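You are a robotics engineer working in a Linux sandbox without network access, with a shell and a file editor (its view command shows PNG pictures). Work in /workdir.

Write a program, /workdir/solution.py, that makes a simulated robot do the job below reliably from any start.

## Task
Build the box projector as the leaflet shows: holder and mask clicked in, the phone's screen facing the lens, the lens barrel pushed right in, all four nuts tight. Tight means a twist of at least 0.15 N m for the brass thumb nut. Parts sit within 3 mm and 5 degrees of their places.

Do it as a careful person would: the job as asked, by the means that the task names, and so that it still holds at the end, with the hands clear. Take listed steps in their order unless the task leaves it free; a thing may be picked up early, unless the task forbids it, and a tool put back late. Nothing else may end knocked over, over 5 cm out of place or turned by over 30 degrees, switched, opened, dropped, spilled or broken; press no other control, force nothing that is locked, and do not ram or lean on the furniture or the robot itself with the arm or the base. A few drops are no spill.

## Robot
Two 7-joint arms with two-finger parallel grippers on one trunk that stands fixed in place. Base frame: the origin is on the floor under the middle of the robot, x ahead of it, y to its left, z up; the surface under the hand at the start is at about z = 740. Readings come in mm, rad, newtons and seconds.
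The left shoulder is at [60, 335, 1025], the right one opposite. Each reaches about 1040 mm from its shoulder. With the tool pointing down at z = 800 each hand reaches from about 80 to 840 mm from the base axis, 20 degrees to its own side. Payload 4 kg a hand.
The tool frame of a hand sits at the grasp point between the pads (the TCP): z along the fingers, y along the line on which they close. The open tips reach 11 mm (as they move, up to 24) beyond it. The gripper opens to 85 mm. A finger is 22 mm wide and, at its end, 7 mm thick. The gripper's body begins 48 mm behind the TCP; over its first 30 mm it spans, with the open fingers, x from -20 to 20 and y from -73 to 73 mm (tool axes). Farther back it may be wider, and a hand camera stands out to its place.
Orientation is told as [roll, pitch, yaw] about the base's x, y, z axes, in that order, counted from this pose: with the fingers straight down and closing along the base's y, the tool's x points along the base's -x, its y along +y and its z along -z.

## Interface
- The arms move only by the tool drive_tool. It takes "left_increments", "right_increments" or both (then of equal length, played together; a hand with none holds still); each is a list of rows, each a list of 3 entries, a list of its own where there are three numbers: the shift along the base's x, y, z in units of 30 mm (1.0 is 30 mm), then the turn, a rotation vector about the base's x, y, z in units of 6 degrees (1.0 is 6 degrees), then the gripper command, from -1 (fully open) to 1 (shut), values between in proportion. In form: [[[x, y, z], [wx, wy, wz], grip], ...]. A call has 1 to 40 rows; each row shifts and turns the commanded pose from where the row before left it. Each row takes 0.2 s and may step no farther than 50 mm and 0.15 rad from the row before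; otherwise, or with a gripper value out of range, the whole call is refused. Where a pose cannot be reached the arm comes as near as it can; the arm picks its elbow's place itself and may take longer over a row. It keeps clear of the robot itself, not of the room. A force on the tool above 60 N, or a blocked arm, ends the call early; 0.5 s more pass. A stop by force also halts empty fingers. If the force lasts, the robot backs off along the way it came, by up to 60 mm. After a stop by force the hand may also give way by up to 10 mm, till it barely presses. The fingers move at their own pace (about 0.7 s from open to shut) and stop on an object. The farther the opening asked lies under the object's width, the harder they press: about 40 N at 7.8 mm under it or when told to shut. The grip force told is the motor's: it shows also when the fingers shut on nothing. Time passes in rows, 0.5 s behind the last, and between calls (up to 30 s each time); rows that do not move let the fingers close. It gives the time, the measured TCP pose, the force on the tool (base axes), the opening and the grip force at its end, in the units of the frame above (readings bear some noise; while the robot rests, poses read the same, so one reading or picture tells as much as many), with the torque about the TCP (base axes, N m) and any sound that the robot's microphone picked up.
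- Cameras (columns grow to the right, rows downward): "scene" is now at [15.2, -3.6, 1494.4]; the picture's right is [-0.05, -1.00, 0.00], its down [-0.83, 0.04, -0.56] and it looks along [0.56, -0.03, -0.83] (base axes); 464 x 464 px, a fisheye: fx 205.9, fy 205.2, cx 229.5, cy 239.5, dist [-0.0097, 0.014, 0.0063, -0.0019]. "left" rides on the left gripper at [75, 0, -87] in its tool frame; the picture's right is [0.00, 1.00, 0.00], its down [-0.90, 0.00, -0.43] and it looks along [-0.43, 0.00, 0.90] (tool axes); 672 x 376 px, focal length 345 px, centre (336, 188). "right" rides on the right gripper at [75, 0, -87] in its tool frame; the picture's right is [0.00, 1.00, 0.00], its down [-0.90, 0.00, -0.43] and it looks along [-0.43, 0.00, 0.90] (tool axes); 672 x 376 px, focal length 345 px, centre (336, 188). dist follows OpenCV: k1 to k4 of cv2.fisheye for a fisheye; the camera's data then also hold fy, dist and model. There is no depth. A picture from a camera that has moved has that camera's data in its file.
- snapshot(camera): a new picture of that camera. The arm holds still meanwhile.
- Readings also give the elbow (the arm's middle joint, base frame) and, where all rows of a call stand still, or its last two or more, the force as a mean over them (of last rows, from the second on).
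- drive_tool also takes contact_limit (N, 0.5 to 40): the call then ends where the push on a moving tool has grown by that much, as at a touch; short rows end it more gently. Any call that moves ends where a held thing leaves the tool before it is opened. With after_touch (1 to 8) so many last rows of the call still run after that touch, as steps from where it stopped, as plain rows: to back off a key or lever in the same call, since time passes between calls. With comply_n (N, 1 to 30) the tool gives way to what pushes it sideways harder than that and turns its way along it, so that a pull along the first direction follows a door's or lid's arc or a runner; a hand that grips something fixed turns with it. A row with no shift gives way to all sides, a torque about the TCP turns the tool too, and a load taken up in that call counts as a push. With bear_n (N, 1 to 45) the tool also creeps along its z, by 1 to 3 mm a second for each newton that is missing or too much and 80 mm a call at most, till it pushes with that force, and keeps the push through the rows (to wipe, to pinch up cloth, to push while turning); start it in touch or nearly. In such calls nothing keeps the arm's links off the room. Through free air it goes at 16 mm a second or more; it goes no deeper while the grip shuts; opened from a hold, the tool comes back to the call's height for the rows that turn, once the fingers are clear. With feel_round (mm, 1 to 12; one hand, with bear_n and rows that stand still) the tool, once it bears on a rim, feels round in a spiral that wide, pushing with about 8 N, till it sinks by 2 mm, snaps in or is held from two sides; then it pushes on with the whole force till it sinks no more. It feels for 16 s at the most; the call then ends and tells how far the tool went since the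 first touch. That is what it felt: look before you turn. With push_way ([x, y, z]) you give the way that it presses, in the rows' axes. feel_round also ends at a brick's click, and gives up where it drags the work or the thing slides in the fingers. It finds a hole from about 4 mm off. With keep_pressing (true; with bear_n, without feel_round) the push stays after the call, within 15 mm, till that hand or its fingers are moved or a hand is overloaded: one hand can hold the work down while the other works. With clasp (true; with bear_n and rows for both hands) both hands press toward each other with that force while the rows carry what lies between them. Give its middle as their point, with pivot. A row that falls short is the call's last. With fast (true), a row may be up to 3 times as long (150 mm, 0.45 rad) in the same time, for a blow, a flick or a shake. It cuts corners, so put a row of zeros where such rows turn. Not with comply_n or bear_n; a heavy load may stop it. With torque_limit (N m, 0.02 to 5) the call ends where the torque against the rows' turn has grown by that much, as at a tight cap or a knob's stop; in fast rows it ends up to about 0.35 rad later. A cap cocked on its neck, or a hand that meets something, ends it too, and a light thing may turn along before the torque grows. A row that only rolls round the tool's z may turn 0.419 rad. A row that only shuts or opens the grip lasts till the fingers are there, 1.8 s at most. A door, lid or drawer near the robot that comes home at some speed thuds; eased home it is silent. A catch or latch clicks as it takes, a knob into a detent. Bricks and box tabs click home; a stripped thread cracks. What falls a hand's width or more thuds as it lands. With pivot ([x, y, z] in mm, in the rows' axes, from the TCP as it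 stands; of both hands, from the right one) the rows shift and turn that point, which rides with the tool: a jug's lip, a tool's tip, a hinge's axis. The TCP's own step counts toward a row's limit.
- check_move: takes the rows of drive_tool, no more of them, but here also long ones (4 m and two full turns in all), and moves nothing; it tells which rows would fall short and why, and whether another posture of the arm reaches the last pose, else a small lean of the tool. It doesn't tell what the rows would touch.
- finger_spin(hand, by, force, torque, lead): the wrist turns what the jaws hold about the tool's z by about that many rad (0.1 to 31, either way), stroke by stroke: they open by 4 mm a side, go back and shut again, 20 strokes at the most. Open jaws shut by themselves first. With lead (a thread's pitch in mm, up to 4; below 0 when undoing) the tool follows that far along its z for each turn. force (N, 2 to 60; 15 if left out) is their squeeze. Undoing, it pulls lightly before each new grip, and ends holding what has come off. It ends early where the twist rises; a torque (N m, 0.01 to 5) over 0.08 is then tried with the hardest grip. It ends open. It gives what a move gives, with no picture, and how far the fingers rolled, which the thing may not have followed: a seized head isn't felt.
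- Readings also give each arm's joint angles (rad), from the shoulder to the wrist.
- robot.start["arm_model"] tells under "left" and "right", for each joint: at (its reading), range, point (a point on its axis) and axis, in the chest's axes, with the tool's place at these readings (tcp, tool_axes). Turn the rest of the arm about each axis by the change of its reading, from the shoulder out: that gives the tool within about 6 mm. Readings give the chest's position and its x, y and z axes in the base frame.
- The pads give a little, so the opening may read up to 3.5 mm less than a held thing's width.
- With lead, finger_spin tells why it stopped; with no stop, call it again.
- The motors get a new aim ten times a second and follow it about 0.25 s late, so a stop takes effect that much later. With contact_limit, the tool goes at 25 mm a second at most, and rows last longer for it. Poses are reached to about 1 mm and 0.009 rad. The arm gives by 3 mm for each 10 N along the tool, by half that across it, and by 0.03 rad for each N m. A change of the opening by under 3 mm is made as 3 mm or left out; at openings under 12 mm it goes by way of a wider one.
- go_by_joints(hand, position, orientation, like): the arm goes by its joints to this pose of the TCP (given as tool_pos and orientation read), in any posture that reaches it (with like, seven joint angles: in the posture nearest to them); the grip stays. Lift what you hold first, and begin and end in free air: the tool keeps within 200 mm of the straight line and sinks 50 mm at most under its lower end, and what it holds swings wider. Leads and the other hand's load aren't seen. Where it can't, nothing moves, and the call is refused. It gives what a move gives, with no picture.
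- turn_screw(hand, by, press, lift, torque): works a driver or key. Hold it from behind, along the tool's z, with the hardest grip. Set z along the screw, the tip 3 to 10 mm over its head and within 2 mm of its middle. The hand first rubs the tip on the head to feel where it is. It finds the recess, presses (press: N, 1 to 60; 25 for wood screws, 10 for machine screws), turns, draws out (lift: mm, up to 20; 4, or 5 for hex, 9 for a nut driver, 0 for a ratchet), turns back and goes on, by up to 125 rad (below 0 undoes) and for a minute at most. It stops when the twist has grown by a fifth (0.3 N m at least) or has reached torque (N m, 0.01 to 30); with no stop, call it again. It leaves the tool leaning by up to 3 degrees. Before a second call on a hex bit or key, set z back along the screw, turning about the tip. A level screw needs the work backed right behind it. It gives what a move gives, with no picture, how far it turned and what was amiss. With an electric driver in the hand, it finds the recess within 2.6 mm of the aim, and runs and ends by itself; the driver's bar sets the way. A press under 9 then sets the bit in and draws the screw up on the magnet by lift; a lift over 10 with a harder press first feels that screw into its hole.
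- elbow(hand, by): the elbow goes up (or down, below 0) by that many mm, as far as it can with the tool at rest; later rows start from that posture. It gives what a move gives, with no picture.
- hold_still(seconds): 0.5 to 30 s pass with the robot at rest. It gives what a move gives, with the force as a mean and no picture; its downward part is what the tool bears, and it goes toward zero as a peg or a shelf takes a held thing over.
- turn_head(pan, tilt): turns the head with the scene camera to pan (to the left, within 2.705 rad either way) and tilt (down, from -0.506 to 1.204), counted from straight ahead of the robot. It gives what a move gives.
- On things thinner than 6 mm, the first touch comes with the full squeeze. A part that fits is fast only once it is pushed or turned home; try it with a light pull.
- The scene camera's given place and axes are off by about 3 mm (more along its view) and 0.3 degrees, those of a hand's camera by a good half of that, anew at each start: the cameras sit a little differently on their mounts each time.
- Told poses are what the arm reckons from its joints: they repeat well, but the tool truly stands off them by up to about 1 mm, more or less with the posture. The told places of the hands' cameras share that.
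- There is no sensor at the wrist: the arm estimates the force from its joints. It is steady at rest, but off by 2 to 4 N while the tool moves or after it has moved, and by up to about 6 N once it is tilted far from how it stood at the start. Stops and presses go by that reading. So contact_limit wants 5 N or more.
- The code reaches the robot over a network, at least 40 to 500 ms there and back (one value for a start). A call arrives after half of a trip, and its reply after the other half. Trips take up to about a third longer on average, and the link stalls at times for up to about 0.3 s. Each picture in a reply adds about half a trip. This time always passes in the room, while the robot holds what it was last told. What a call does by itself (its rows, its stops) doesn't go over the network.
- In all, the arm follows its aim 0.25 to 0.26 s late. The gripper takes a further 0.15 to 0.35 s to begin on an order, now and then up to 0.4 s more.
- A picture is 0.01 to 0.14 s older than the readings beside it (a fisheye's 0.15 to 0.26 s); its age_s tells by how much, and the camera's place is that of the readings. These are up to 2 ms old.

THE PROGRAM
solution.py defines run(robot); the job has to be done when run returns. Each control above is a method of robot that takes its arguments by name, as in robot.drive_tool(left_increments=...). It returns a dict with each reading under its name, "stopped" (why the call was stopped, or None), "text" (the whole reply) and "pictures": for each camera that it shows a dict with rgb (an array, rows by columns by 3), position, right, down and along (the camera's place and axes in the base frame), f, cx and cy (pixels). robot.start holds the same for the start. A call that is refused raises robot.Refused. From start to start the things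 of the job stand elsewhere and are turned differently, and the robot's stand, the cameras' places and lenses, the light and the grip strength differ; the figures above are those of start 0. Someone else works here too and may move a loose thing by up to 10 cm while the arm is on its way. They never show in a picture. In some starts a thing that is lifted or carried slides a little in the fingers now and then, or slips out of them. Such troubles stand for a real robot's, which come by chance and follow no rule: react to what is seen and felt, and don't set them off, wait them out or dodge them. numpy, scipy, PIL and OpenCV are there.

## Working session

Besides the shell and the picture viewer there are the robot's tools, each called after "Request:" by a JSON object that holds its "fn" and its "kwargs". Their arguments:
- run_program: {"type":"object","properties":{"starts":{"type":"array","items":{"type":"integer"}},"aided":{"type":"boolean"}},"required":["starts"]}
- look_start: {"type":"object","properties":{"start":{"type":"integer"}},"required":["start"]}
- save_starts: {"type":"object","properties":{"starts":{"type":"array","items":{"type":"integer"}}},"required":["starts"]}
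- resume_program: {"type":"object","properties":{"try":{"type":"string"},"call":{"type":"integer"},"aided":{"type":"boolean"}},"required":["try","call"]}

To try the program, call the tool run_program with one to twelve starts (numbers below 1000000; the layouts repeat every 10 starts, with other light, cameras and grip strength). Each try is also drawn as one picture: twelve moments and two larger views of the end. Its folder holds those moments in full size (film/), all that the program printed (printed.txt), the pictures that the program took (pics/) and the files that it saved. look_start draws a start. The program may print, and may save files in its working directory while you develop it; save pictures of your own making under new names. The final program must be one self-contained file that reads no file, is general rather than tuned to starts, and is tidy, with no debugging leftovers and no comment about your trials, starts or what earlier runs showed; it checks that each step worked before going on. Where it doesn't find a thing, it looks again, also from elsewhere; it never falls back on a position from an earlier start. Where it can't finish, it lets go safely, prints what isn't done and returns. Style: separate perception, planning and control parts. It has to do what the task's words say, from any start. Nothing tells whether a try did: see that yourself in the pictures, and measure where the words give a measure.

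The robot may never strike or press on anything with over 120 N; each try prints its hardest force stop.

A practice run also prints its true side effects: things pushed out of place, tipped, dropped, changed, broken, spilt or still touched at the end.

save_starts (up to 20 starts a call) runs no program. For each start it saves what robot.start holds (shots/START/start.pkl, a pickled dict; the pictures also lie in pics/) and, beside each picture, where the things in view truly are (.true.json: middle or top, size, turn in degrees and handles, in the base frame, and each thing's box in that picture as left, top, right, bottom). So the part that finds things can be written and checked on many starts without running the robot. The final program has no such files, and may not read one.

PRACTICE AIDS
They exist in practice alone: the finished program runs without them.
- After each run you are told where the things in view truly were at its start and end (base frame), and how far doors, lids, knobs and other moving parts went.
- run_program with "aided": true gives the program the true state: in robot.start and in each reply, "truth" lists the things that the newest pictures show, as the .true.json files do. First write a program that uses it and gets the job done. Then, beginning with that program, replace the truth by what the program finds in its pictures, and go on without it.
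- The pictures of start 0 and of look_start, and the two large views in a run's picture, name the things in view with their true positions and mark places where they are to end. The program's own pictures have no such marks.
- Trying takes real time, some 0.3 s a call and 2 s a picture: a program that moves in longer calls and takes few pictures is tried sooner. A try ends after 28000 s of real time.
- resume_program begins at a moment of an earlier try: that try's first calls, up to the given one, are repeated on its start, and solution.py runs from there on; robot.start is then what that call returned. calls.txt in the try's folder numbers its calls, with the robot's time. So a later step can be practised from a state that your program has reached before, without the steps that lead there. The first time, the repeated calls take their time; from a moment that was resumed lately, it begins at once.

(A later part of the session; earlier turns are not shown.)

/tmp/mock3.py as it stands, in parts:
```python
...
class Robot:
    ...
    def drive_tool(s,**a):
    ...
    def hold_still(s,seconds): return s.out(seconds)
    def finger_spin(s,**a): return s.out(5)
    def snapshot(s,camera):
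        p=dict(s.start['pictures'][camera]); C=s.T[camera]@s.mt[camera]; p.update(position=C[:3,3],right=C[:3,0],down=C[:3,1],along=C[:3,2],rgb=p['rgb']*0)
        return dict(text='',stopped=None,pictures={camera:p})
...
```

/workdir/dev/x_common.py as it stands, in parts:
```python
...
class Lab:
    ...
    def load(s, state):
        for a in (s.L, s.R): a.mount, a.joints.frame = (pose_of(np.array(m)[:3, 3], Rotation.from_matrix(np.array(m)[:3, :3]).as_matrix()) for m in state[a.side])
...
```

```bash
cd /workdir; for s in 221 226 234 220; do echo == $s; grep -E "finge|spun" runs/026_start$s/log.txt | sed -E 's/\{.*lead.: 1.0\}//; s/ q \[[^]]*\]//' | tail -12 | cut -c1-520; done
```

```text
== 221
[742 1955 2553 119]   . finge l  [539.8, 57.4, 871.7] F [-0.4, -1.0, 0.2] T [0.22, 0.06, 0.08] o 37.6 ['fingers rolled: 10.996', 'strokes: 6', 'stopped: the twist at the wrist rose to the torque asked for']
[745 1957 2556 120] spun True [-0.26  0.09 -0.35  0.63  0.8  -0.  ] q 0.69 tool [ 98.49 -69.75 110.73] 
[747 1970 2576 120]   . finge l  [539.3, 57.5, 872.0] F [0.3, -2.4, -1.6] T [0.47, 0.14, -0.03] o 37.6 ['fingers rolled: 0.017', 'strokes: 2', 'stopped: the twist at the wrist rose to the torque asked for']
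[750 1972 2579 120] spun True [-0.1   0.09 -0.27  0.39  0.4  -0.  ] q 0.68 tool [ 98.49 -69.74 111.08] 
[786 2104 2734 123]   . finge l  [539.8, 253.2, 875.4] F [0.1, -0.3, 2.1] T [0.06, 0.0, 0.08] o 37.2 ['fingers rolled: 16.057', 'strokes: 6']
[789 2105 2737 123] spun False [0.39 0.42 2.29 0.33 0.07 0.19] q 0.86 tool [-97.68 -69.8  114.33] 
[791 2180 2850 123]   . finge l  [539.4, 253.5, 872.6] F [1.0, -1.1, -1.3] T [0.13, 0.2, -0.04] o 37.2 ['fingers rolled: 15.708', 'strokes: 6']
[794 2182 2852 124] spun False [ 0.45  0.58 -0.38  0.13 -0.    0.  ] q 0.86 tool [-97.98 -70.24 111.61] 
[796 2210 2895 124]   . finge l  [539.3, 253.8, 871.4] F [0.5, -1.8, -2.1] T [0.25, 0.02, 0.0] o 37.6 ['fingers rolled: 2.513', 'strokes: 3', 'stopped: the twist at the wrist rose to the torque asked for']
[799 2212 2897 124] spun True [-0.11  0.2  -0.52  0.2  -0.54  0.  ] q 0.84 tool [-98.29 -69.75 110.23] 
[801 2246 2949 124]   . finge l  [538.7, 253.9, 873.1] F [0.5, -1.3, -0.1] T [0.28, 0.0, 0.09] o 37.6 ['fingers rolled: 1.588', 'strokes: 5', 'stopped: the twist at the wrist rose to the torque asked for']
[804 2248 2952 125] spun True [-0.11 -0.23 -0.28 -0.12  0.19  0.  ] q 0.83 tool [-98.39 -70.35 112.03] 
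== 226
[734 1854 2380 111]   . finge l  [539.2, -92.5, 870.2] F [-1.4, 1.4, -0.3] T [-0.3, -0.36, -0.07] o 37.7 ['fingers rolled: 3.368', 'strokes: 4', 'stopped: the twist at the wrist rose to the torque asked for']
[737 1856 2383 111] spun True [-0.33  0.19 -0.31  0.01  0.19 -0.  ] q 0.75 tool [ 97.92 -69.66 110.5 ] 
[739 1869 2405 111]   . finge l  [539.0, -91.8, 871.2] F [-3.7, -1.3, 1.0] T [0.06, -0.77, -0.02] o 37.7 ['fingers rolled: 0.017', 'strokes: 2', 'stopped: the twist at the wrist rose to the torque asked for']
[742 1871 2407 111] spun True [-0.37  0.16 -0.28 -0.06  0.22  0.  ] q 0.75 tool [ 97.22 -69.93 111.4 ] 
[776 1995 2546 115]   . finge l  [538.9, 103.0, 873.8] F [0.6, 0.9, 0.1] T [-0.28, 0.09, 0.0] o 37.7 ['fingers rolled: 15.184', 'strokes: 6']
[779 1997 2549 115] spun False [ 0.12  0.2   2.82  0.4  -0.39 -0.01] q 0.73 tool [-97.49 -70.3  113.94] 
[781 2070 2653 115]   . finge l  [539.5, 103.2, 871.2] F [1.1, 0.0, -1.1] T [0.15, 0.06, 0.03] o 37.7 ['fingers rolled: 15.708', 'strokes: 6']
[784 2072 2655 116] spun False [0.09 0.27 0.13 0.03 0.17 0.  ] q 0.83 tool [-98.05 -69.99 111.3 ] 
[786 2110 2711 116]   . finge l  [539.4, 103.4, 870.8] F [-1.1, 0.2, 0.7] T [-0.03, -0.26, -0.05] o 37.7 ['fingers rolled: 3.142', 'strokes: 4', 'stopped: the twist at the wrist rose to the torque asked for']
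[789 2111 2714 116] spun True [-0.28 -0.11 -0.05 -0.05 -0.18  0.  ] q 0.81 tool [-98.25 -70.09 110.9 ] 
[791 2138 2757 116]   . finge l  [539.6, 103.5, 870.9] F [-1.6, 1.0, -0.4] T [-0.03, -0.37, 0.07] o 36.8 ['fingers rolled: 1.484', 'strokes: 4', 'stopped: the twist at the wrist rose to the torque asked for']
[794 2139 2760 116] spun True [-0.09  0.61 -0.65  0.15 -0.6   0.  ] q 0.78 tool [-97.93 -70.   111.09] 
== 234
[753 1866 2502 150]   . finge l  [488.2, -41.9, 872.8] F [-0.7, 0.0, -0.3] T [0.1, -0.08, -0.09] o 37.6 ['fingers rolled: 0.0', 'strokes: 2', 'stopped: the twist at the wrist rose to the torque asked for']
[756 1868 2504 151] spun True [-0.36 -0.38 -0.43 -0.17  0.48  0.  ] q 0.73 tool [ 97.86 -69.83 111.62] 
[810 2040 2686 160]   . finge l  [488.4, 154.0, 878.0] F [-1.5, -1.3, 1.4] T [0.18, -0.19, -0.12] o 37.3 ['fingers rolled: 13.788', 'strokes: 5']
[813 2042 2689 160] spun False [ 0.89  0.6   2.33 -0.59  0.32  0.04] q 0.85 tool [-97.15 -69.81 116.67] 
[815 2102 2775 160]   . finge l  [488.6, 154.0, 872.0] F [-0.9, -2.0, -0.1] T [0.39, -0.04, -0.13] o 37.6 ['fingers rolled: 12.566', 'strokes: 5']
[818 2104 2778 161] spun False [0.91 0.74 0.47 0.05 0.43 0.  ] q 0.90 tool [-97.43 -69.47 111.18] 
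[820 2169 2879 161]   . finge l  [488.4, 154.9, 871.2] F [-0.8, -1.8, -0.4] T [0.17, -0.11, -0.01] o 37.6 ['fingers rolled: 8.814', 'strokes: 6']
[823 2171 2882 161] spun False [-0.89  0.42 -1.42 -0.24  0.73 -0.  ] q 0.77 tool [-98.43 -69.57 110.38] 
[825 2184 2901 161]   . finge l  [488.5, 154.6, 871.6] F [-1.2, -0.5, 0.0] T [-0.04, -0.12, 0.01] o 37.6 ['fingers rolled: 0.035', 'strokes: 2', 'stopped: the twist at the wrist rose to the torque asked for']
[828 2186 2903 162] spun True [-0.94  0.31 -1.43 -0.45  0.51 -0.  ] q 0.72 tool [-98.13 -69.47 110.78] 
[830 2214 2949 162]   . finge l  [488.0, 154.6, 872.3] F [-1.3, -0.5, 0.1] T [0.05, -0.18, 0.07] o 37.6 ['fingers rolled: 2.007', 'strokes: 4', 'stopped: the twist at the wrist rose to the torque asked for']
[833 2216 2951 162] spun True [-0.97  0.25 -1.54 -0.16  0.33  0.  ] q 0.79 tool [-98.13 -69.97 111.48] 
== 220
[721 1763 2344 107]   . finge l  [488.8, -43.1, 870.5] F [-1.0, 0.7, 0.6] T [-0.12, -0.25, 0.21] o 37.8 ['fingers rolled: 6.51', 'strokes: 5', 'stopped: the twist at the wrist rose to the torque asked for']
[724 1765 2346 108] spun True [-0.12  0.25 -0.26 -0.12  0.21  0.  ] q 0.69 tool [ 98.79 -69.8  109.73] 
[726 1778 2365 108]   . finge l  [488.9, -42.2, 871.5] F [0.5, 0.2, -0.3] T [-0.01, -0.02, 0.07] o 36.8 ['fingers rolled: 0.035', 'strokes: 2', 'stopped: the twist at the wrist rose to the torque asked for']
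[729 1780 2367 108] spun True [-0.16  0.16 -0.1  -0.11  0.42 -0.  ] q 0.69 tool [ 98.08 -69.88 110.64] 
[783 1946 2536 117]   . finge l  [487.9, 153.3, 877.4] F [0.8, 0.0, 0.3] T [0.15, 0.18, 0.28] o 37.8 ['fingers rolled: 13.788', 'strokes: 5']
[786 1947 2539 117] spun False [ 0.3   0.12  3.23 -0.95  0.01 -0.19] q 0.86 tool [-97.59 -70.67 116.65] 
[788 2008 2624 117]   . finge l  [489.3, 153.8, 872.6] F [-0.8, -0.3, 1.0] T [0.22, -0.23, -0.05] o 37.8 ['fingers rolled: 12.566', 'strokes: 5']
[791 2010 2627 118] spun False [ 0.15  0.17  1.24 -0.14  0.26  0.  ] q 0.86 tool [-97.92 -69.67 111.83] 
[793 2063 2708 118]   . finge l  [489.0, 154.4, 872.5] F [-0.2, 1.2, 0.6] T [-0.26, -0.1, 0.06] o 37.8 ['fingers rolled: 7.854', 'strokes: 5', 'stopped: the twist at the wrist rose to the torque asked for']
[796 2064 2710 118] spun True [ 0.1   0.24 -0.2   0.26 -0.39  0.  ] q 0.81 tool [-98.47 -69.94 111.62] 
[798 2077 2729 118]   . finge l  [488.8, 154.4, 872.1] F [0.7, 1.6, 1.1] T [-0.18, 0.03, 0.32] o 36.8 ['fingers rolled: 0.017', 'strokes: 2', 'stopped: the twist at the wrist rose to the torque asked for']
[801 2079 2731 118] spun True [ 0.19  0.22 -0.19  0.13 -0.53  0.  ] q 0.83 tool [-98.   -69.86 111.27] 
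```

```bash
cd /workdir; ls -ld --time-style=full-iso runs/023_* runs/024_* runs/025_* runs/026_start220 runs/027_start240 | cut -c30-; ls -l --time-style=full-iso runs/023_start150 runs/024_start143 runs/025_start155 | grep -E "solution|calls|printed|log"; grep -h "too hard" runs/0*/log.txt | cut -c1-600 | head -5; grep -h "shut on nothing" runs/0*/log.txt | cut -c1-400 | head
```

```text
6 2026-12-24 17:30:54.874143915 +0000 runs/023_start150
6 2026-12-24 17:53:40.754143915 +0000 runs/024_start143
6 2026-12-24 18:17:26.882143915 +0000 runs/025_start155
8 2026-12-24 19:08:54.990143915 +0000 runs/026_start220
6 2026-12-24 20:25:33.254143915 +0000 runs/027_start240
-rw-r--r-- 1 agent agent   6384 1970-01-01 00:00:00.000000000 +0000 calls.txt
-rw-r--r-- 1 agent agent  19155 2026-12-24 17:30:28.074143915 +0000 log.txt
-rw-r--r-- 1 agent agent    125 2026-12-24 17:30:22.110143915 +0000 printed.txt
-rw-r--r-- 1 agent agent 135457 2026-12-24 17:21:47.334997041 +0000 solution.py
-rw-r--r-- 1 agent agent  16618 1970-01-01 00:00:00.000000000 +0000 calls.txt
-rw-r--r-- 1 agent agent  21772 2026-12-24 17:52:35.926143915 +0000 log.txt
-rw-r--r-- 1 agent agent    151 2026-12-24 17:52:26.962143915 +0000 printed.txt
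-rw-r--r-- 1 agent agent 135457 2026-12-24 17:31:20.073658278 +0000 solution.py
-rw-r--r-- 1 agent agent  16061 1970-01-01 00:00:00.000000000 +0000 calls.txt
-rw-r--r-- 1 agent agent  30786 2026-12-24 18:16:42.122143915 +0000 log.txt
-rw-r--r-- 1 agent agent     37 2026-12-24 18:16:36.462143915 +0000 printed.txt
-rw-r--r-- 1 agent agent 135457 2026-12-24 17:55:13.716048119 +0000 solution.py
[851 2180 4153 462]   . finge l {'by': 31, 'force': 15, 'torque': 0.3, 'lead': 1.0} [540.0, 253.1, 872.7] F [-1.2, 0.8, -0.8] T [-0.29, -0.4, -0.05] o 38.0 q [-0.19  0.67 -0.56  1.62  0.42  0.96  0.64] ['fingers rolled: 5.411', 'strokes: 5', 'stopped: it turns too hard, or the strokes slip, at about 0.28 N m']
[917 2688 4767 467]   . finge l {'by': 31, 'force': 15, 'torque': 0.3, 'lead': 1.0} [540.7, 254.2, 874.4] F [0.6, -0.7, -0.4] T [-0.07, -0.01, 0.05] o 38.0 q [-0.26  0.7  -0.69  1.62  0.52  1.    1.49] ['fingers rolled: 5.76', 'strokes: 5', 'stopped: it turns too hard, or the strokes slip, at about 0.28 N m']
[743 1946]   . finge l {'by': 31, 'force': 15, 'torque': 0.3, 'lead': 1.0} [537.5, 203.6, 876.0] F [-0.8, -0.4, -0.2] T [0.02, -0.18, -0.1] o 0.0 q [-0.18  0.75 -0.73  1.54  0.51  1.09  0.12] ['heard: thud, thud, thud', 'fingers rolled: 1.047', 'strokes: 1', 'stopped: the grip shut on nothing']
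```

```bash
cd /workdir; grep -h "finge " runs/01[4-9]*/log.txt runs/02*/log.txt | sed -E "s/.*\['fingers rolled: [-0-9.]+', 'strokes: [0-9]+',? ?//" | cut -c1-200 | sed -E 's/[0-9]+\.[0-9]+/X/g' | sort | uniq -c | sort -rn | head; grep -n "def nut_shape" -A8 dev/s2_kit.py; grep -n "class Grip" -A16 dev/s2_kit.py; grep -n "def keep_level" -A22 dev/s3_perception.py; cat runs/027_start244/pics/742_left.json
```

```text
    321 'stopped: the twist at the wrist rose to the torque asked for']
    300 ]
      2 'stopped: it turns too hard, or the strokes slip, at about X N m']
      1 [743 1946]   . finge l {'by': 31, 'force': 15, 'torque': X, 'lead': X} [X, X, X] F [-X, -X, -X] T [X, -X, -X] o X q [-X  X -X  X  X  X  X] ['heard:
      1 'stopped: the arm has no room for the strokes']
132:def nut_shape():
133-    rims = [circle((0, 0, z), diameter) for z, diameter in ((7, 24.3), (-3.4, 24.3), (-7, 17.5), (7, 6.0), (-7, 6.0))]
134-    boxes = disc_boxes(24.6, (-4, 7)) + disc_boxes(16, 14)
135-    return Shape(boxes, {"brass": faces(boxes)}, lit(np.vstack(rims)), [(2, 24.6, (0, 0, 1.5), 11)])
136-
137-
138-@dataclass
139-class Grip:
140-    """The jaws close along an axis of the part, on a point; the tips reach one of the bites beyond it.
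139:class Grip:
140-    """The jaws close along an axis of the part, on a point; the tips reach one of the bites beyond it.
141-    edgewise: they take a plate by its thin edges."""
142-    axis: int
143-    width: float
144-    point: tuple
145-    bites: tuple
146-    cost: float = 0.0
147-    edgewise: bool = False
148-
149-
150-@dataclass(eq=False)
151-class Kind:
152-    """A sort of part. rests: how it may be set down between two grasps, the most useful way first."""
153-    name: str
154-    shape: Shape
155-    symmetries: list
305:def keep_level(kind, pose, views, screens):
306-    """The fit of a part that keeps the height and lean of the pose, or stands in its rack."""
307-    if kind.racked(pose):
308-        return judged(kind, refine(kind.shape, pose, views, (2, 0.1, 0.1, 0.05, 0.7, 0.7), screens, pose[:3, :3]), views, screens)
309-    return judged(kind, refine(kind.shape, pose, views, (3, 3, 0.4, 0.3, 0.3, 5), screens, spans=(4, 3, 2, 2)), views, screens)
310-
311-
312-def settle(kind, pose, views, screens):
313-    """The fit of a part near the pose. It is taken to lie flat unless the pictures speak against it."""
314-    free = judged(kind, refine(kind.shape, pose, views, (3, 3, 3, 6, 6, 6), screens, spans=(4, 3, 2, 2)), views, screens)
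315-    fits = [dataclasses.replace(free, quality=0.88 * free.quality)]
316-    level = laid_flat(kind.shape, free.pose)
317-    if apart(level, free.pose)[0] < 5 and apart(level, free.pose)[1] < 15:
318-        fits.append(keep_level(kind, level, views, screens))
319-    return max(fits, key=lambda fit: fit.quality)
320-
321-
322-def swing_step(shape, axis):
323-    """The turn about an axis of the part that moves its outline by a few millimetres."""
324-    return min(math.degrees(3.5 / np.linalg.norm(np.cross(shape.corners, axis), axis=1).max()), 8)
325-
326-
327-def find_again(kind, pose, views, screens):
{"position": [583.4, 213.1, 960.7], "right": [0.7986, 0.6018, 0.0094], "down": [0.5393, -0.7224, 0.4327], "along": [0.2671, -0.3405, -0.9015], "f": 345.3, "cx": 336.0, "cy": 188.0, "age_s": 0.031}
```

```bash
cd /workdir; python - <<'E'
import json,numpy as np
for i in (659,664,669,675,680,684,712,716,721,725,731,736,742,755,761,764):
    j=json.load(open(f'runs/027_start244/pics/{i}_left.json'))
    r,d,a=map(np.array,(j['right'],j['down'],j['along']))
    # tool axes: right=y ; down=(-.9,0,-.43); along=(-.43,0,.9)
    s,c=0.4305,0.9026
    x=-c*d-s*a; z=-s*d+c*a
    p=np.array(j['position'])-75*x+87*z
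    print(i,p.round(1),z.round(3),round(np.degrees(np.arctan2(x[1],x[0]))))
E
```

```text
659 [630.4 -43.3 878.9] [-0.002 -0.002 -1.   ] -15
664 [629.5 -43.8 876.7] [ 0.005  0.008 -1.   ] 155
669 [629.3 -43.1 874.6] [-0.001 -0.002 -1.   ] 164
675 [629.8 -42.6 875.8] [ 0.004 -0.007 -1.   ] -135
680 [630.  -42.8 873.6] [ 0.003  0.001 -1.   ] -139
684 [629.9 -43.2 943.5] [ 0.003  0.001 -1.   ] -139
712 [629.3 152.5 884.6] [ 0.001  0.006 -1.   ] -15
716 [630.2 152.9 884.4] [ 0.02  -0.009 -1.   ] -15
721 [629.6 153.2 878.1] [ 0.011 -0.001 -1.   ] -15
725 [629.9 153.5 876. ] [-0.004 -0.01  -1.   ] 155
731 [629.8 153.3 871.9] [ 0.004 -0.013 -1.   ] 155
736 [630.2 153.1 872.4] [ 0.007  0.003 -1.   ] -122
742 [629.3 153.5 873.9] [ 0.009  0.004 -1.   ] 127
755 [629.9 153.  944.4] [ 0. -0. -1.] -15
761 [638.5 147.  946.2] [-0.007 -0.007 -1.   ] 135
764 [641.2 145.4 905.4] [-0.007 -0.007 -1.   ] 135
```

```bash
cd /workdir; python - <<'E'
import json,numpy as np,cv2
# nut hole centres (zoomed crop coordinates /2 + origin)
H={725:(1544-1320,277),731:(226,722-440),736:(665-440,716-440),742:(1106-880,717-440),755:(1560-1320,532-440),761:(227,1016-880),764:(665-440,1081-880)}
for i,(u,v) in H.items():
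    j=json.load(open(f'runs/027_start244/pics/{i}_left.json'))
    r,d,a=map(np.array,(j['right'],j['down'],j['along']))
    u,v=226+u/2,110+v/2
    ray=a+r*(u-j['cx'])/j['f']+d*(v-j['cy'])/j['f']
    p=np.array(j['position']); print(i,(p+ray*(856-p[2])/ray[2]).round(1))
ims=[cv2.imread(f'runs/027_start244/pics/{i}_left.png') for i in (742,755,761,764)]
cv2.imwrite('pics/v.png',np.vstack([np.hstack(ims[:2]),np.hstack(ims[2:])]))
E
```

```text
725 [631.2 153.5 856. ]
731 [629.7 154.3 856. ]
736 [628.6 152.2 856. ]
742 [630.1 154.5 856. ]
755 [638.7 145.1 856. ]
761 [641.5 145.4 856. ]
764 [642.6 144.9 856. ]
```

View /workdir/pics/v.png

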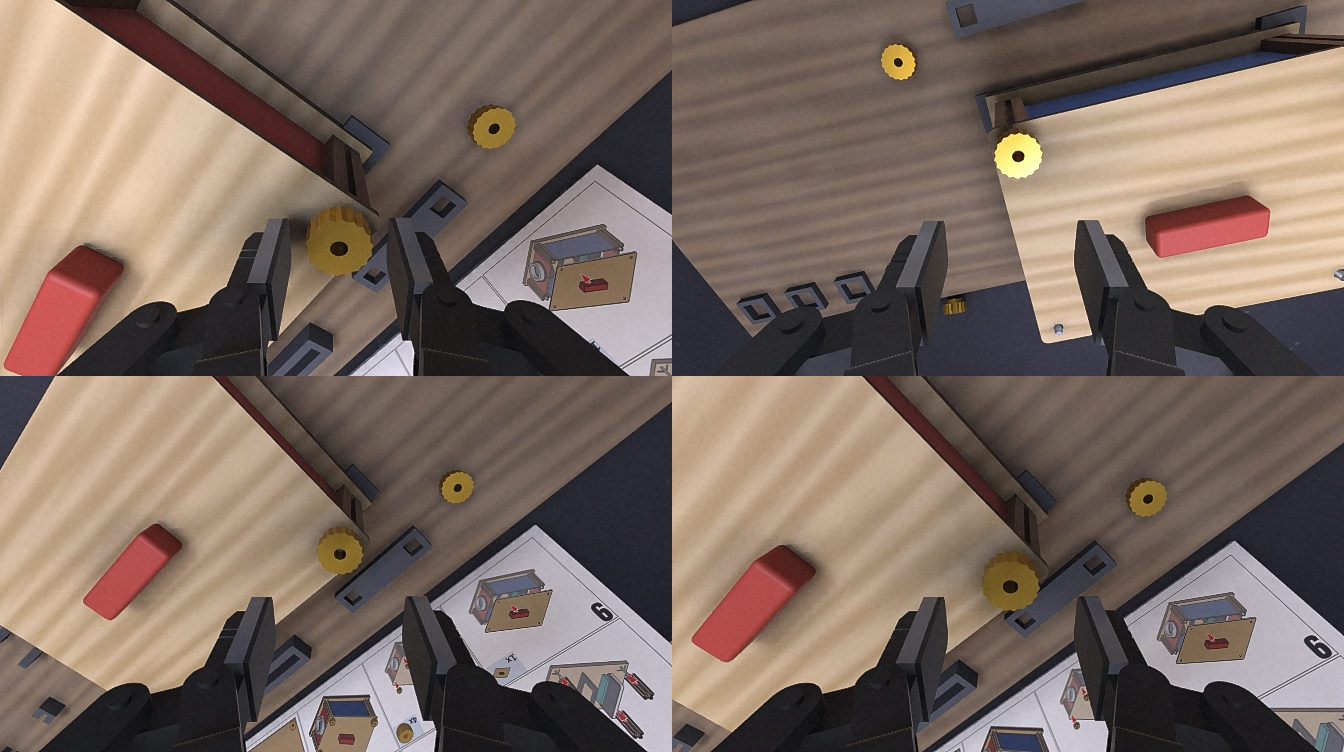

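```bash
cd /workdir; python - <<'E'
import json,numpy as np,cv2
def w(i,u,v,z):
    j=json.load(open(f'runs/027_start244/pics/{i}_left.json'))
    r,d,a=map(np.array,(j['right'],j['down'],j['along']))
    ray=a+r*(u-j['cx'])/j['f']+d*(v-j['cy'])/j['f']
    p=np.array(j['position']); return (p+ray*(z-p[2])/ray[2]).round(1)
print('loose nut',w(742,494,128,763),w(755,226,62,763),w(761,457,111,763),w(764,475,122,763))
print('rack hole',w(742,446,205,757),w(761,412,172,757),w(764,424,186,757))
print('rod near',w(755,1059-672,327,848))
ims=[cv2.resize(cv2.imread(f'runs/027_start244/pics/{i}_left.png')[y:y+150,x:x+200],None,fx=4,fy=4,interpolation=cv2.INTER_CUBIC) for i,x,y in ((742,280,60),(764,280,60),(755,270,40),(755,470,0))]
cv2.imwrite('pics/v.png',np.vstack([np.hstack(ims[:2]),np.hstack(ims[2:])]))
E
```

```text
loose nut [692.9 225.4 763. ] [698.5 218.3 763. ] [694.9 221.6 763. ] [695.1 221.3 763. ]
rack hole [710.7 170.3 757. ] [712.7 162.8 757. ] [711.7 166.4 757. ]
rod near [500.1 149.1 848. ]
```

View /workdir/pics/v.png

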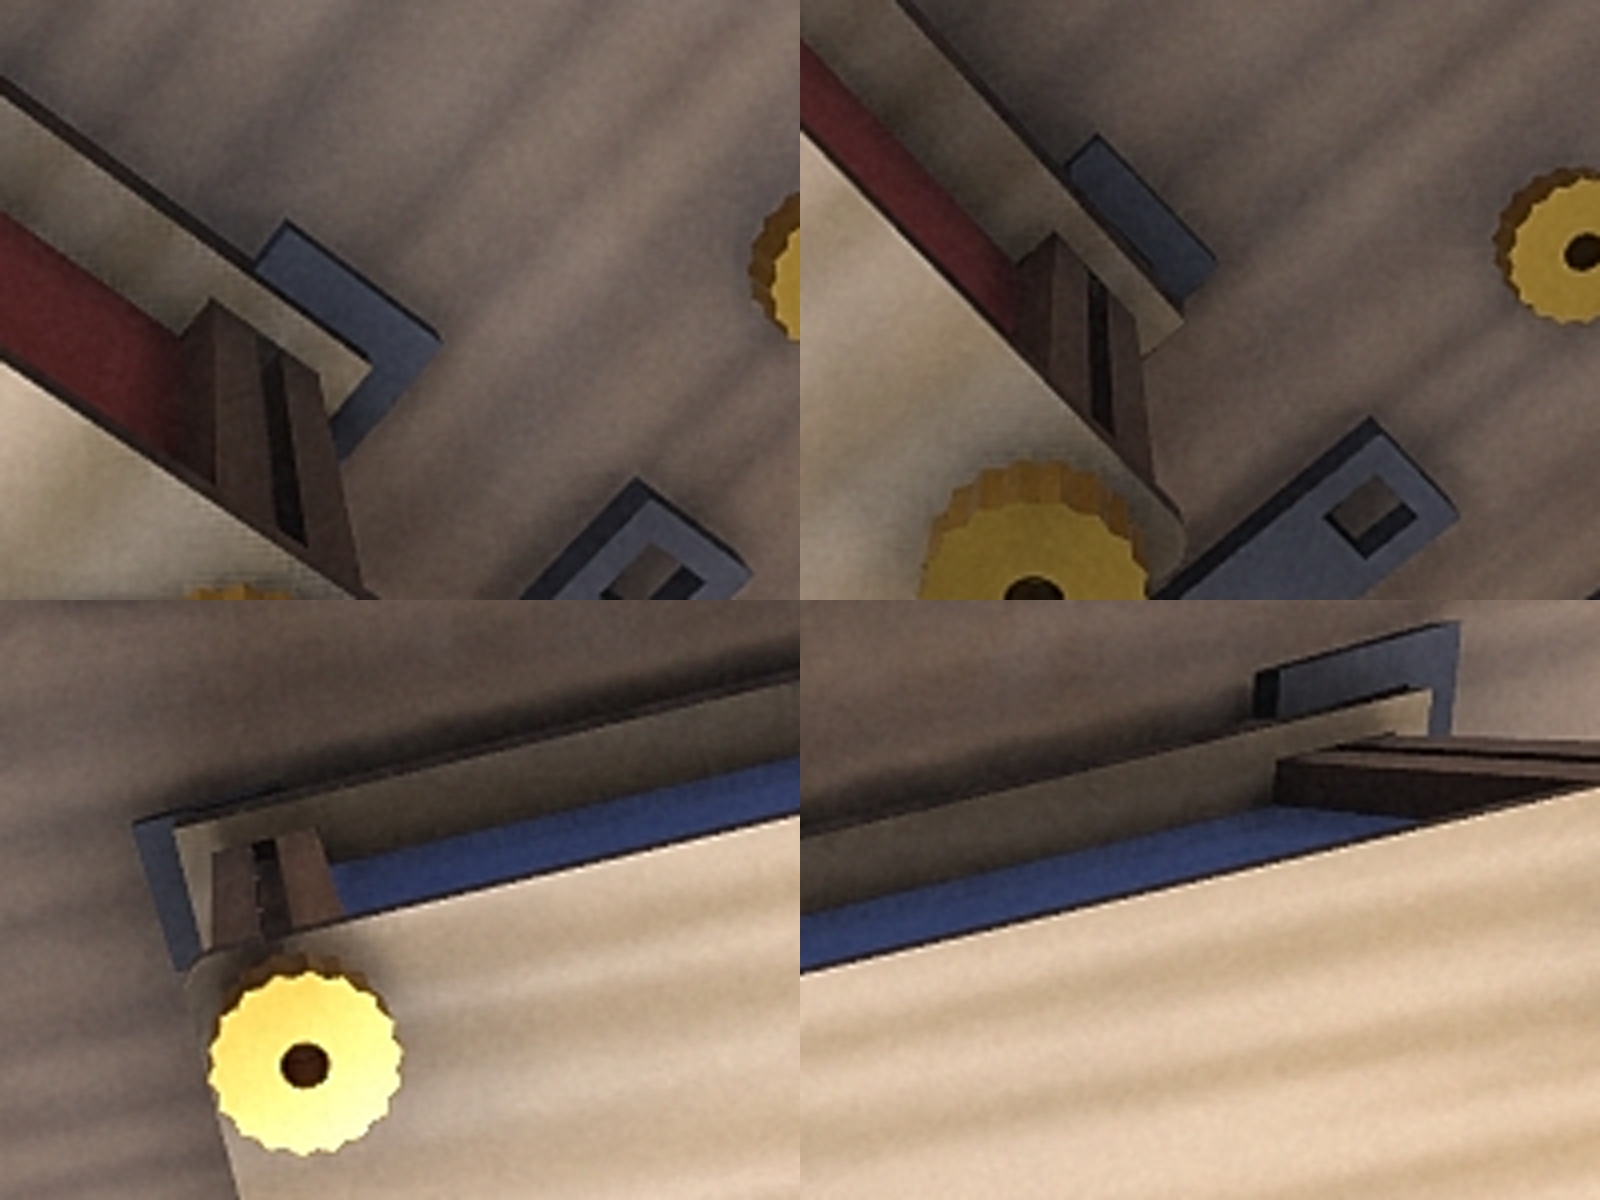

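```bash
cd /workdir; cat > solution.py <<'E'
import numpy as np
def show(tag, r):
    keep = [l for l in r["text"].split("\n") if not l.startswith(("right_", "chest", "head", "left_elbow", "left_joint"))]
    print(tag, " | ".join(keep)[:700])
    for t in r.get("truth") or []:
        s = str(t)
        if "nut" in s or "base" in s or "lid" in s:
            print("   ", s[:200])
def run(robot):
    show("start", robot.hold_still(seconds=0.5))
    show("spin", robot.finger_spin(hand="left", by=31, force=15, torque=0.25, lead=1.0))
    show("still", robot.hold_still(seconds=0.9))
    show("pic", robot.snapshot(camera="left"))
    robot.snapshot(camera="right")
E
```

```text
(no output)
```

Request:
{"fn": "resume_program", "kwargs": {"try": "027_start244", "call": 684, "aided": true}}

```text
start 244: the program ran to its end; ended at 1847 s after 5 calls; force stops 0; side effects: pj nut1 is still touched; picture: runs/028_start244/film.png
truly, at the start (base frame, mm): white phone middle [715.0, -50.0, 778.0], turned 179.0 degrees; grooved corner post middle [414.0, 498.0, 780.0], turned -14.0 degrees; grooved corner post middle [402.0, 378.0, 750.0], turned 103.0 degrees; grooved corner post middle [441.0, 398.0, 780.0], turned -78.0 degrees; grooved corner post middle [329.0, 266.0, 780.0], turned 111.0 degrees; long blue panel middle [736.0, -280.0, 787.0], turned -90.0 degrees; long blue panel middle [692.0, -280.0, 787.0], turned -90.0 degrees; plain red panel middle [646.0, -310.0, 787.0], turned -90.0 degrees; red lens panel middle [575.0, -310.0, 787.0], turned -90.0 degrees; lens barrel middle [511.0, -170.0, 782.0], turned -90.0 degrees; projector lid middle [662.0, 377.0, 761.0], turned -90.0 degrees; teal phone holder middle [741.0, 91.0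, 764.0], turned 1.0 degrees; black light mask middle [492.0, -310.0, 790.0], turned 0.0 degrees; brass thumb nut middle [452.0, 261.0, 751.0], turned 116.0 degrees; brass thumb nut middle [525.0, 268.0, 756.0], turned -23.0 degrees; brass thumb nut middle [602.0, 223.0, 756.0], turned -90.0 degrees
truly, at the end (base frame, mm): grooved corner post middle [502.0, 154.0, 805.0], turned -93.0 degrees; grooved corner post middle [642.0, 147.0, 805.0], turned 177.0 degrees; grooved corner post middle [492.0, -42.0, 798.0], turned 87.0 degrees; long blue panel middle [497.0, 56.0, 803.0], turned -93.0 degrees; long blue panel middle [638.0, 49.0, 803.0], turned -93.0 degrees; projector lid middle [567.0, 51.0, 854.0], turned -93.0 degrees; brass thumb nut middle [452.0, 262.0, 751.0], turned 118.0 degrees; brass thumb nut middle [642.0, 146.0, 856.0], turned -139.0 degrees; brass thumb nut middle [633.0, -50.0, 849.0], turned 149.0 degrees; brass thumb nut middle [697.0, 219.0, 756.0], turned -173.0 degrees; projector base middle [567.0, 53.0, 802.0], turned -93.0 degrees; projector parts board middle [613.0, 51.0, 754.0], turned -90.0 degrees; projector leaflet middle [872.0, 38.0, 873.0], turned -91.0 degrees
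mb nut', 'centre': [630.0, -43.0, 849.0], 'size': [25.0, 25.0, 14.0], 'yaw': 151.0, 'tilt': 0, 'foot_top_z': [842.0, 856.0]}
spin clock: 1843.8 | left_tool_pos: [630.5, 167.1, 875.0] | left_orientation: [0.012, 0.017, 2.225] | left_contact_force: [0.2, 0.8, 0.6] | left_mean force: [0.18, 0.64, 0.6] | left_ft_torque: [0.2, 0.3, -0.24] | left_opening: 0.0 | left_grasp_force: 21.3 | fingers rolled: 0.0 | strokes: 0 | stopped: the grip shut on nothing
    {'name': 'projector lid', 'centre': [567.0, 51.0, 854.0], 'size': [224.0, 168.0, 24.0], 'yaw': -93.0, 'tilt': 2, 'foot_top_z': [838.0, 870.0]}
    {'name': 'brass thumb nut', 'centre': [452.0, 262.0, 751.0], 'size': [25.0, 25.0, 14.0], 'yaw': 118.0, 'tilt': 50, 'foot_top_z': [733.0, 769.0]}
    {'name': 'brass thumb nut', 'centre': [642.0, 146.0, 856.0], 'size': [25.0, 25.0, 14.0], 'yaw': -139.0, 'tilt': 2, 'foot_top_z': [848.0, 864.0]}
    {'name': 'brass thumb nut', 'centre': [633.0, -50.0, 849.0], 'size': [25.0, 25.0, 14.0], 'yaw': 149.0, 'tilt': 2, 'foot_top_z': [842.0, 857.0]}
still clock: 1845.6 | left_tool_pos: [630.5, 167.1, 875.1] | left_orientation: [0.012, 0.017, 2.225] | left_contact_force: [0.4, 0.9, 0.7] | left_mean force: [0.33, 0.89, 0.6] | left_ft_torque: [0.18, 0.31, -0.24] | left_opening: 0.0 | left_grasp_force: 20.9
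    {'name': 'projector lid', 'centre': [567.0, 51.0, 854.0], 'size': [224.0, 168.0, 24.0], 'yaw': -93.0, 'tilt': 2, 'foot_top_z': [838.0, 870.0]}
    {'name': 'brass thumb nut', 'centre': [452.0, 262.0, 751.0], 'size': [25.0, 25.0, 14.0], 'yaw': 118.0, 'tilt': 50, 'foot_top_z': [733.0, 769.0]}
    {'name': 'brass thumb nut', 'centre': [642.0, 146.0, 856.0], 'size': [25.0, 25.0, 14.0], 'yaw': -139.0, 'tilt': 2, 'foot_top_z': [848.0, 864.0]}
    {'name': 'brass thumb nut', 'centre': [633.0, -50.0, 849.0], 'size': [25.0, 25.0, 14.0], 'yaw': 149.0, 'tilt': 2, 'foot_top_z': [842.0, 857.0]}
pic taken
    {'name': 'projector lid', 'centre': [567.0, 51.0, 854.0], 'size': [224.0, 168.0, 24.0], 'yaw': -93.0, 'tilt': 2, 'foot_top_z': [838.0, 870.0]}
    {'name': 'brass thumb nut', 'centre': [642.0, 146.0, 856.0], 'size': [25.0, 25.0, 14.0], 'yaw': -139.0, 'tilt': 2, 'foot_top_z': [848.0, 864.0]}
    {'name': 'brass thumb nut', 'centre': [633.0, -50.0, 849.0], 'size': [25.0, 25.0, 14.0], 'yaw': 149.0, 'tilt': 2, 'foot_top_z': [842.0, 857.0]}
    {'name': 'brass thumb nut', 'centre': [697.0, 219.0, 756.0], 'size': [25.0, 25.0, 14.0], 'yaw': -173.0, 'tilt': 0, 'foot_top_z': [749.0, 763.0]}
```

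```bash
cd /workdir; head -12 runs/028_start244/printed.txt; ls runs/028_start244 runs/028_start244/film runs/028_start244/pics | tail -30; tail -8 runs/028_start244/calls.txt
```

```text
start clock: 1824.5 | left_tool_pos: [629.8, 154.3, 873.0] | left_orientation: [0.003, 0.0, -0.927] | left_contact_force: [1.0, 1.2, -0.3] | left_mean force: [1.01, 1.24, -0.3] | left_ft_torque: [-0.1, 0.3, -0.23] | left_opening: 36.7 | left_grasp_force: 0.1
    {'name': 'projector lid', 'centre': [560.0, 55.0, 850.0], 'size': [224.0, 168.0, 24.0], 'yaw': -90.0, 'tilt': 0, 'foot_top_z': [838.0, 862.0]}
    {'name': 'brass thumb nut', 'centre': [452.0, 262.0, 751.0], 'size': [25.0, 25.0, 14.0], 'yaw': 118.0, 'tilt': 50, 'foot_top_z': [733.0, 769.0]}
    {'name': 'brass thumb nut', 'centre': [630.0, 153.0, 849.0], 'size': [25.0, 25.0, 14.0], 'yaw': -137.0, 'tilt': 0, 'foot_top_z': [842.0, 856.0]}
    {'name': 'brass thumb nut', 'centre': [630.0, -43.0, 849.0], 'size': [25.0, 25.0, 14.0], 'yaw': 151.0, 'tilt': 0, 'foot_top_z': [842.0, 856.0]}
spin clock: 1843.8 | left_tool_pos: [630.5, 167.1, 875.0] | left_orientation: [0.012, 0.017, 2.225] | left_contact_force: [0.2, 0.8, 0.6] | left_mean force: [0.18, 0.64, 0.6] | left_ft_torque: [0.2, 0.3, -0.24] | left_opening: 0.0 | left_grasp_force: 21.3 | fingers rolled: 0.0 | strokes: 0 | stopped: the grip shut on nothing
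    {'name': 'projector lid', 'centre': [567.0, 51.0, 854.0], 'size': [224.0, 168.0, 24.0], 'yaw': -93.0, 'tilt': 2, 'foot_top_z': [838.0, 870.0]}
    {'name': 'brass thumb nut', 'centre': [452.0, 262.0, 751.0], 'size': [25.0, 25.0, 14.0], 'yaw': 118.0, 'tilt': 50, 'foot_top_z': [733.0, 769.0]}
    {'name': 'brass thumb nut', 'centre': [642.0, 146.0, 856.0], 'size': [25.0, 25.0, 14.0], 'yaw': -139.0, 'tilt': 2, 'foot_top_z': [848.0, 864.0]}
    {'name': 'brass thumb nut', 'centre': [633.0, -50.0, 849.0], 'size': [25.0, 25.0, 14.0], 'yaw': 149.0, 'tilt': 2, 'foot_top_z': [842.0, 857.0]}
still clock: 1845.6 | left_tool_pos: [630.5, 167.1, 875.1] | left_orientation: [0.012, 0.017, 2.225] | left_contact_force: [0.4, 0.9, 0.7] | left_mean force: [0.33, 0.89, 0.6] | left_ft_torque: [0.18, 0.31, -0.24] | left_opening: 0.0 | left_grasp_force: 20.9
    {'name': 'projector lid', 'centre': [567.0, 51.0, 854.0], 'size': [224.0, 168.0, 24.0], 'yaw': -93.0, 'tilt': 2, 'foot_top_z': [838.0, 870.0]}
runs/028_start244:
calls.txt
film
film.png
pics
printed.txt
solution.py

runs/028_start244/film:
00_0s.png
01_38s.png
02_106s.png
03_164s.png
04_260s.png
05_417s.png
06_588s.png
07_900s.png
08_1052s.png
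09_1235s.png
10_1558s.png
11_1847s.png

runs/028_start244/pics:
749_left.json
749_left.png
750_right.json
750_right.png
682 1821.2 s snapshot
683 1821.7 s snapshot
684 1823.2 s drive_tool
685 1824.5 s hold_still
686 1843.8 s finger_spin
687 1845.6 s hold_still
688 1845.9 s snapshot
689 1846.4 s snapshot
```

View /workdir/runs/028_start244/film.png

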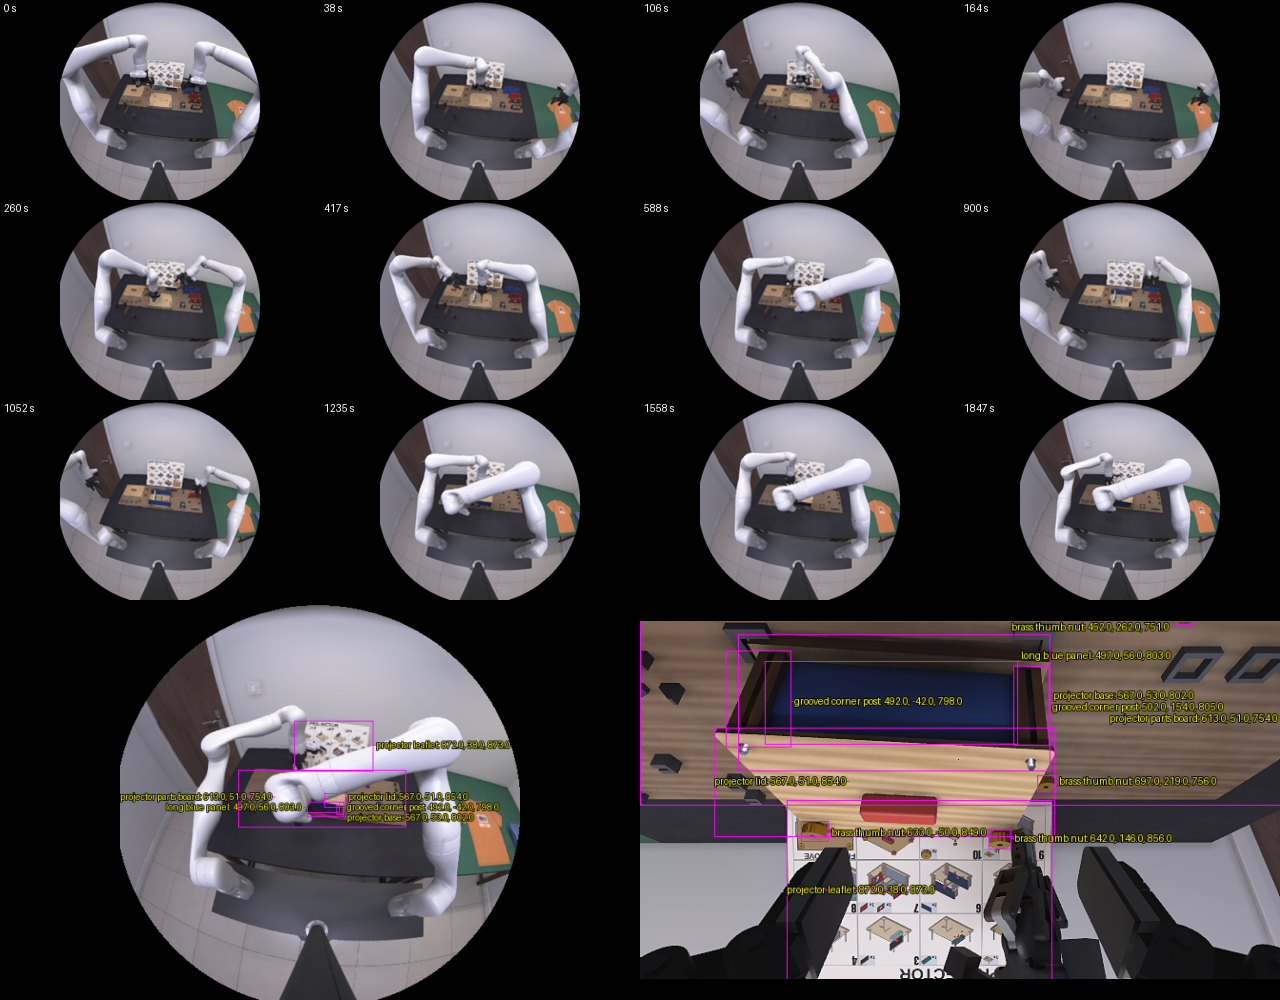

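```bash
cd /workdir; cat > solution.py <<'E'
import numpy as np
def show(tag, r, truth=True):
    keep = [l for l in r["text"].split("\n") if not l.startswith(("right_", "chest", "head", "left_mean", "left_grasp"))]
    print(tag, " | ".join(keep).replace("left_", "")[:500])
    if truth:
        print("   ", [(t["centre"], t["yaw"], t["tilt"]) for t in r.get("truth") or [] if "lid" in t["name"] or ("nut" in t["name"] and t["centre"][2] > 800)])
def run(robot):
    r = robot.hold_still(seconds=0.5)
    show("start", r)
    print([(round(j["range"][0],2), round(j["range"][1],2)) if j["range"] else None for j in robot.start["arm_model"]["left"]["joints"]] if "arm_model" in robot.start and "joints" in robot.start["arm_model"]["left"] else list(robot.start))
    g = 1 - 2 * 36.7 / 85
    show("up", robot.drive_tool(left_increments=[[[0, 0, 0.5], [0, 0, 0], g]] * 2), False)
    for k in range(4):
        show("back", robot.drive_tool(left_increments=[[[0, 0, 0], [0, 0, 3.75], g]] * 2), False)
E
grep -h "finge l" runs/026_start22[0-9]/log.txt | grep -oE "q \[[^]]*\].*" | cut -c1-110 | awk 'NR%6==0' | head -20
```

```text
q [-0.05  0.96 -0.78  1.15  0.64  1.27  2.89] ['fingers rolled: 15.708', 'strokes: 6']
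q [ 0.53  0.8  -0.35  1.29  0.28  1.11  0.81] ['fingers rolled: 0.035', 'strokes: 2', 'stopped: the twist at t
q [ 0.26  1.09 -0.52  0.69  0.45  1.42  2.73] ['fingers rolled: 15.533', 'strokes: 6']
q [-0.04  0.93 -0.39  1.02  0.33  1.25  1.65] ['fingers rolled: 0.017', 'strokes: 2', 'stopped: the twist at t
q [-0.39  0.83 -0.97  1.59  0.74  1.14  2.99] ['fingers rolled: 15.708', 'strokes: 6']
q [ 0.28  0.96 -0.43  0.97  0.37  1.28  1.68] ['fingers rolled: 0.035', 'strokes: 2', 'stopped: the twist at t
q [ 0.    0.92 -1.08  1.5   0.82  1.22  3.  ] ['fingers rolled: 15.184', 'strokes: 6']
q [ 0.49  1.09 -0.32  0.63  0.28  1.44  1.69] ['fingers rolled: 5.62', 'strokes: 4', 'stopped: the twist at th
q [ 0.28  0.96 -0.95  1.28  0.78  1.28  2.96] ['fingers rolled: 15.184', 'strokes: 6']
q [ 0.1   0.6  -0.45  1.7   0.33  0.91  0.95] ['fingers rolled: 4.712', 'strokes: 4', 'stopped: the twist at t
q [-0.16  0.99 -0.71  1.    0.6   1.32  2.87] ['fingers rolled: 15.882', 'strokes: 6']
q [ 0.03  0.98 -1.05  1.34  0.86  1.3   2.84] ['fingers rolled: 8.378', 'strokes: 6']
q [ 0.04  0.61 -0.17  1.62  0.12  0.93  0.32] ['fingers rolled: 0.017', 'strokes: 2', 'stopped: the twist at t
q [ 0.48  1.03 -0.69  0.92  0.59  1.35  2.74] ['fingers rolled: 15.533', 'strokes: 6']
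q [ 0.08  0.79 -0.64  1.44  0.5   1.08  1.84] ['fingers rolled: 1.484', 'strokes: 4', 'stopped: the twist at t
q [ 0.33  0.98 -0.81  1.11  0.68  1.29  2.88] ['fingers rolled: 12.566', 'strokes: 5']
q [ 0.13  0.68 -0.36  1.52  0.28  0.99  0.65] ['fingers rolled: 0.035', 'strokes: 2', 'stopped: the twist at t
q [-0.13  0.99 -0.67  0.99  0.57  1.32  2.87] ['fingers rolled: 12.566', 'strokes: 5']
q [ 0.14  0.85 -0.73  1.35  0.58  1.16  0.69] ['fingers rolled: 0.017', 'strokes: 2', 'stopped: the twist at t
q [ 0.06  0.98 -0.74  1.07  0.61  1.28  2.86] ['fingers rolled: 15.708', 'strokes: 6']
```

Request:
{"fn": "resume_program", "kwargs": {"try": "027_start244", "call": 684, "aided": true}}

```text
start 244: the program ran to its end; ended at 1832 s after 6 calls; force stops 0; side effects: none; picture: runs/029_start244/film.png
truly, at the start (base frame, mm): white phone middle [715.0, -50.0, 778.0], turned 179.0 degrees; grooved corner post middle [414.0, 498.0, 780.0], turned -14.0 degrees; grooved corner post middle [402.0, 378.0, 750.0], turned 103.0 degrees; grooved corner post middle [441.0, 398.0, 780.0], turned -78.0 degrees; grooved corner post middle [329.0, 266.0, 780.0], turned 111.0 degrees; long blue panel middle [736.0, -280.0, 787.0], turned -90.0 degrees; long blue panel middle [692.0, -280.0, 787.0], turned -90.0 degrees; plain red panel middle [646.0, -310.0, 787.0], turned -90.0 degrees; red lens panel middle [575.0, -310.0, 787.0], turned -90.0 degrees; lens barrel middle [511.0, -170.0, 782.0], turned -90.0 degrees; projector lid middle [662.0, 377.0, 761.0], turned -90.0 degrees; teal phone holder middle [741.0, 91.0, 764.0], turned 1.0 degrees; black light mask middle [492.0, -310.0, 790.0], turned 0.0 degrees; brass thumb nut middle [452.0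, 261.0, 751.0], turned 116.0 degrees; brass thumb nut middle [525.0, 268.0, 756.0], turned -23.0 degrees; brass thumb nut middle [602.0, 223.0, 756.0], turned -90.0 degrees
truly, at the end (base frame, mm): grooved corner post middle [490.0, 154.0, 798.0], turned -90.0 degrees; grooved corner post middle [631.0, 154.0, 798.0], turned 180.0 degrees; grooved corner post middle [490.0, -42.0, 798.0], turned 90.0 degrees; long blue panel middle [490.0, 57.0, 799.0], turned -90.0 degrees; plain red panel middle [561.0, 154.0, 799.0], turned 180.0 degrees; projector lid middle [560.0, 55.0, 850.0], turned -90.0 degrees; brass thumb nut middle [452.0, 262.0, 751.0], turned 118.0 degrees; brass thumb nut middle [630.0, 153.0, 849.0], turned -137.0 degrees; brass thumb nut middle [630.0, -43.0, 849.0], turned 151.0 degrees; brass thumb nut middle [694.0, 223.0, 756.0], turned -173.0 degrees; projector parts board middle [610.0, 55.0, 754.0], turned -90.0 degrees; projector base middle [560.0, 56.0, 798.0], turned -90.0 degrees; projector leaflet middle [872.0, 38.0, 873.0], turned -91.0 degrees
 angles: [-0.147, 1.457, -1.868, 1.14, 1.593, 1.888, 3.061] | elbow: [470.9, 404.9, 1078.1]
    [([560.0, 55.0, 850.0], -90.0, 0), ([630.0, 153.0, 849.0], -137.0, 0), ([630.0, -43.0, 849.0], 151.0, 0)]
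['stopped', 'text', 'clock', 'left_tool_pos', 'left_orientation', 'left_contact_force', 'left_ft_torque', 'left_opening', 'left_grasp_force', 'left_joint angles', 'left_elbow', 'right_tool_pos', 'right_orientation', 'right_contact_force', 'right_ft_torque', 'right_opening', 'right_grasp_force', 'right_joint angles', 'right_elbow', "left joints allow a turn about the tool's z of", 'chest position', 'chest axes', 'head pan, tilt', 'truth', 'pictures', 'arm_model']
up clock: 1825.6 | tool_pos: [629.7, 156.4, 878.6] | orientation: [0.003, 0.0, -0.916] | contact_force: [0.6, 1.0, -1.2] | ft_torque: [-0.18, 0.31, -0.18] | opening: 36.7 | joint angles: [-0.157, 1.424, -1.822, 1.136, 1.545, 1.861, 3.058] | elbow: [468.0, 407.9, 1092.1] | left hand out of reach, approached as far as the arm can: row 1 (row 1: joint 7 at its end (1 is at the shoulder); short by 9.0 mm and 0.017 rad) | left joints allow a turn about the tool's z of: [0.0, -6.109]
back clock: 1827.3 | tool_pos: [630.0, 155.9, 879.1] | orientation: [0.0, -0.002, -0.127] | contact_force: [1.3, 0.7, -0.5] | ft_torque: [-0.03, 0.36, -0.12] | opening: 36.7 | joint angles: [-0.175, 1.201, -1.388, 1.133, 1.161, 1.571, 2.346] | elbow: [442.1, 408.1, 1182.8] | left joints allow a turn about the tool's z of: [0.698, -6.283]
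back clock: 1828.8 | tool_pos: [629.8, 155.7, 879.3] | orientation: [-0.002, 0.002, 0.661] | contact_force: [1.1, 1.3, -0.3] | ft_torque: [-0.24, 0.4, -0.01] | opening: 36.7 | joint angles: [-0.073, 0.979, -0.871, 1.138, 0.714, 1.316, 1.754] | elbow: [404.9, 363.0, 1263.9] | left joints allow a turn about the tool's z of: [1.396, -5.585]
back clock: 1830.4 | tool_pos: [630.1, 156.1, 879.7] | orientation: [0.0, 0.0, 1.445] | contact_force: [0.4, 0.9, 0.1] | ft_torque: [-0.12, 0.11, -0.13] | opening: 36.7 | joint angles: [0.154, 0.841, -0.295, 1.148, 0.236, 1.183, 1.253] | elbow: [370.1, 287.9, 1307.1] | left joints allow a turn about the tool's z of: [2.094, -4.887]
back clock: 1831.8 | tool_pos: [630.3, 155.9, 879.8] | orientation: [0.002, 0.0, 2.232] | contact_force: [1.4, 1.0, 0.2] | ft_torque: [-0.06, 0.42, -0.2] | opening: 36.7 | joint angles: [0.44, 0.826, 0.305, 1.164, -0.243, 1.187, 0.773] | elbow: [343.1, 203.0, 1309.0] | left joints allow a turn about the tool's z of: [2.967, -2.618]
```

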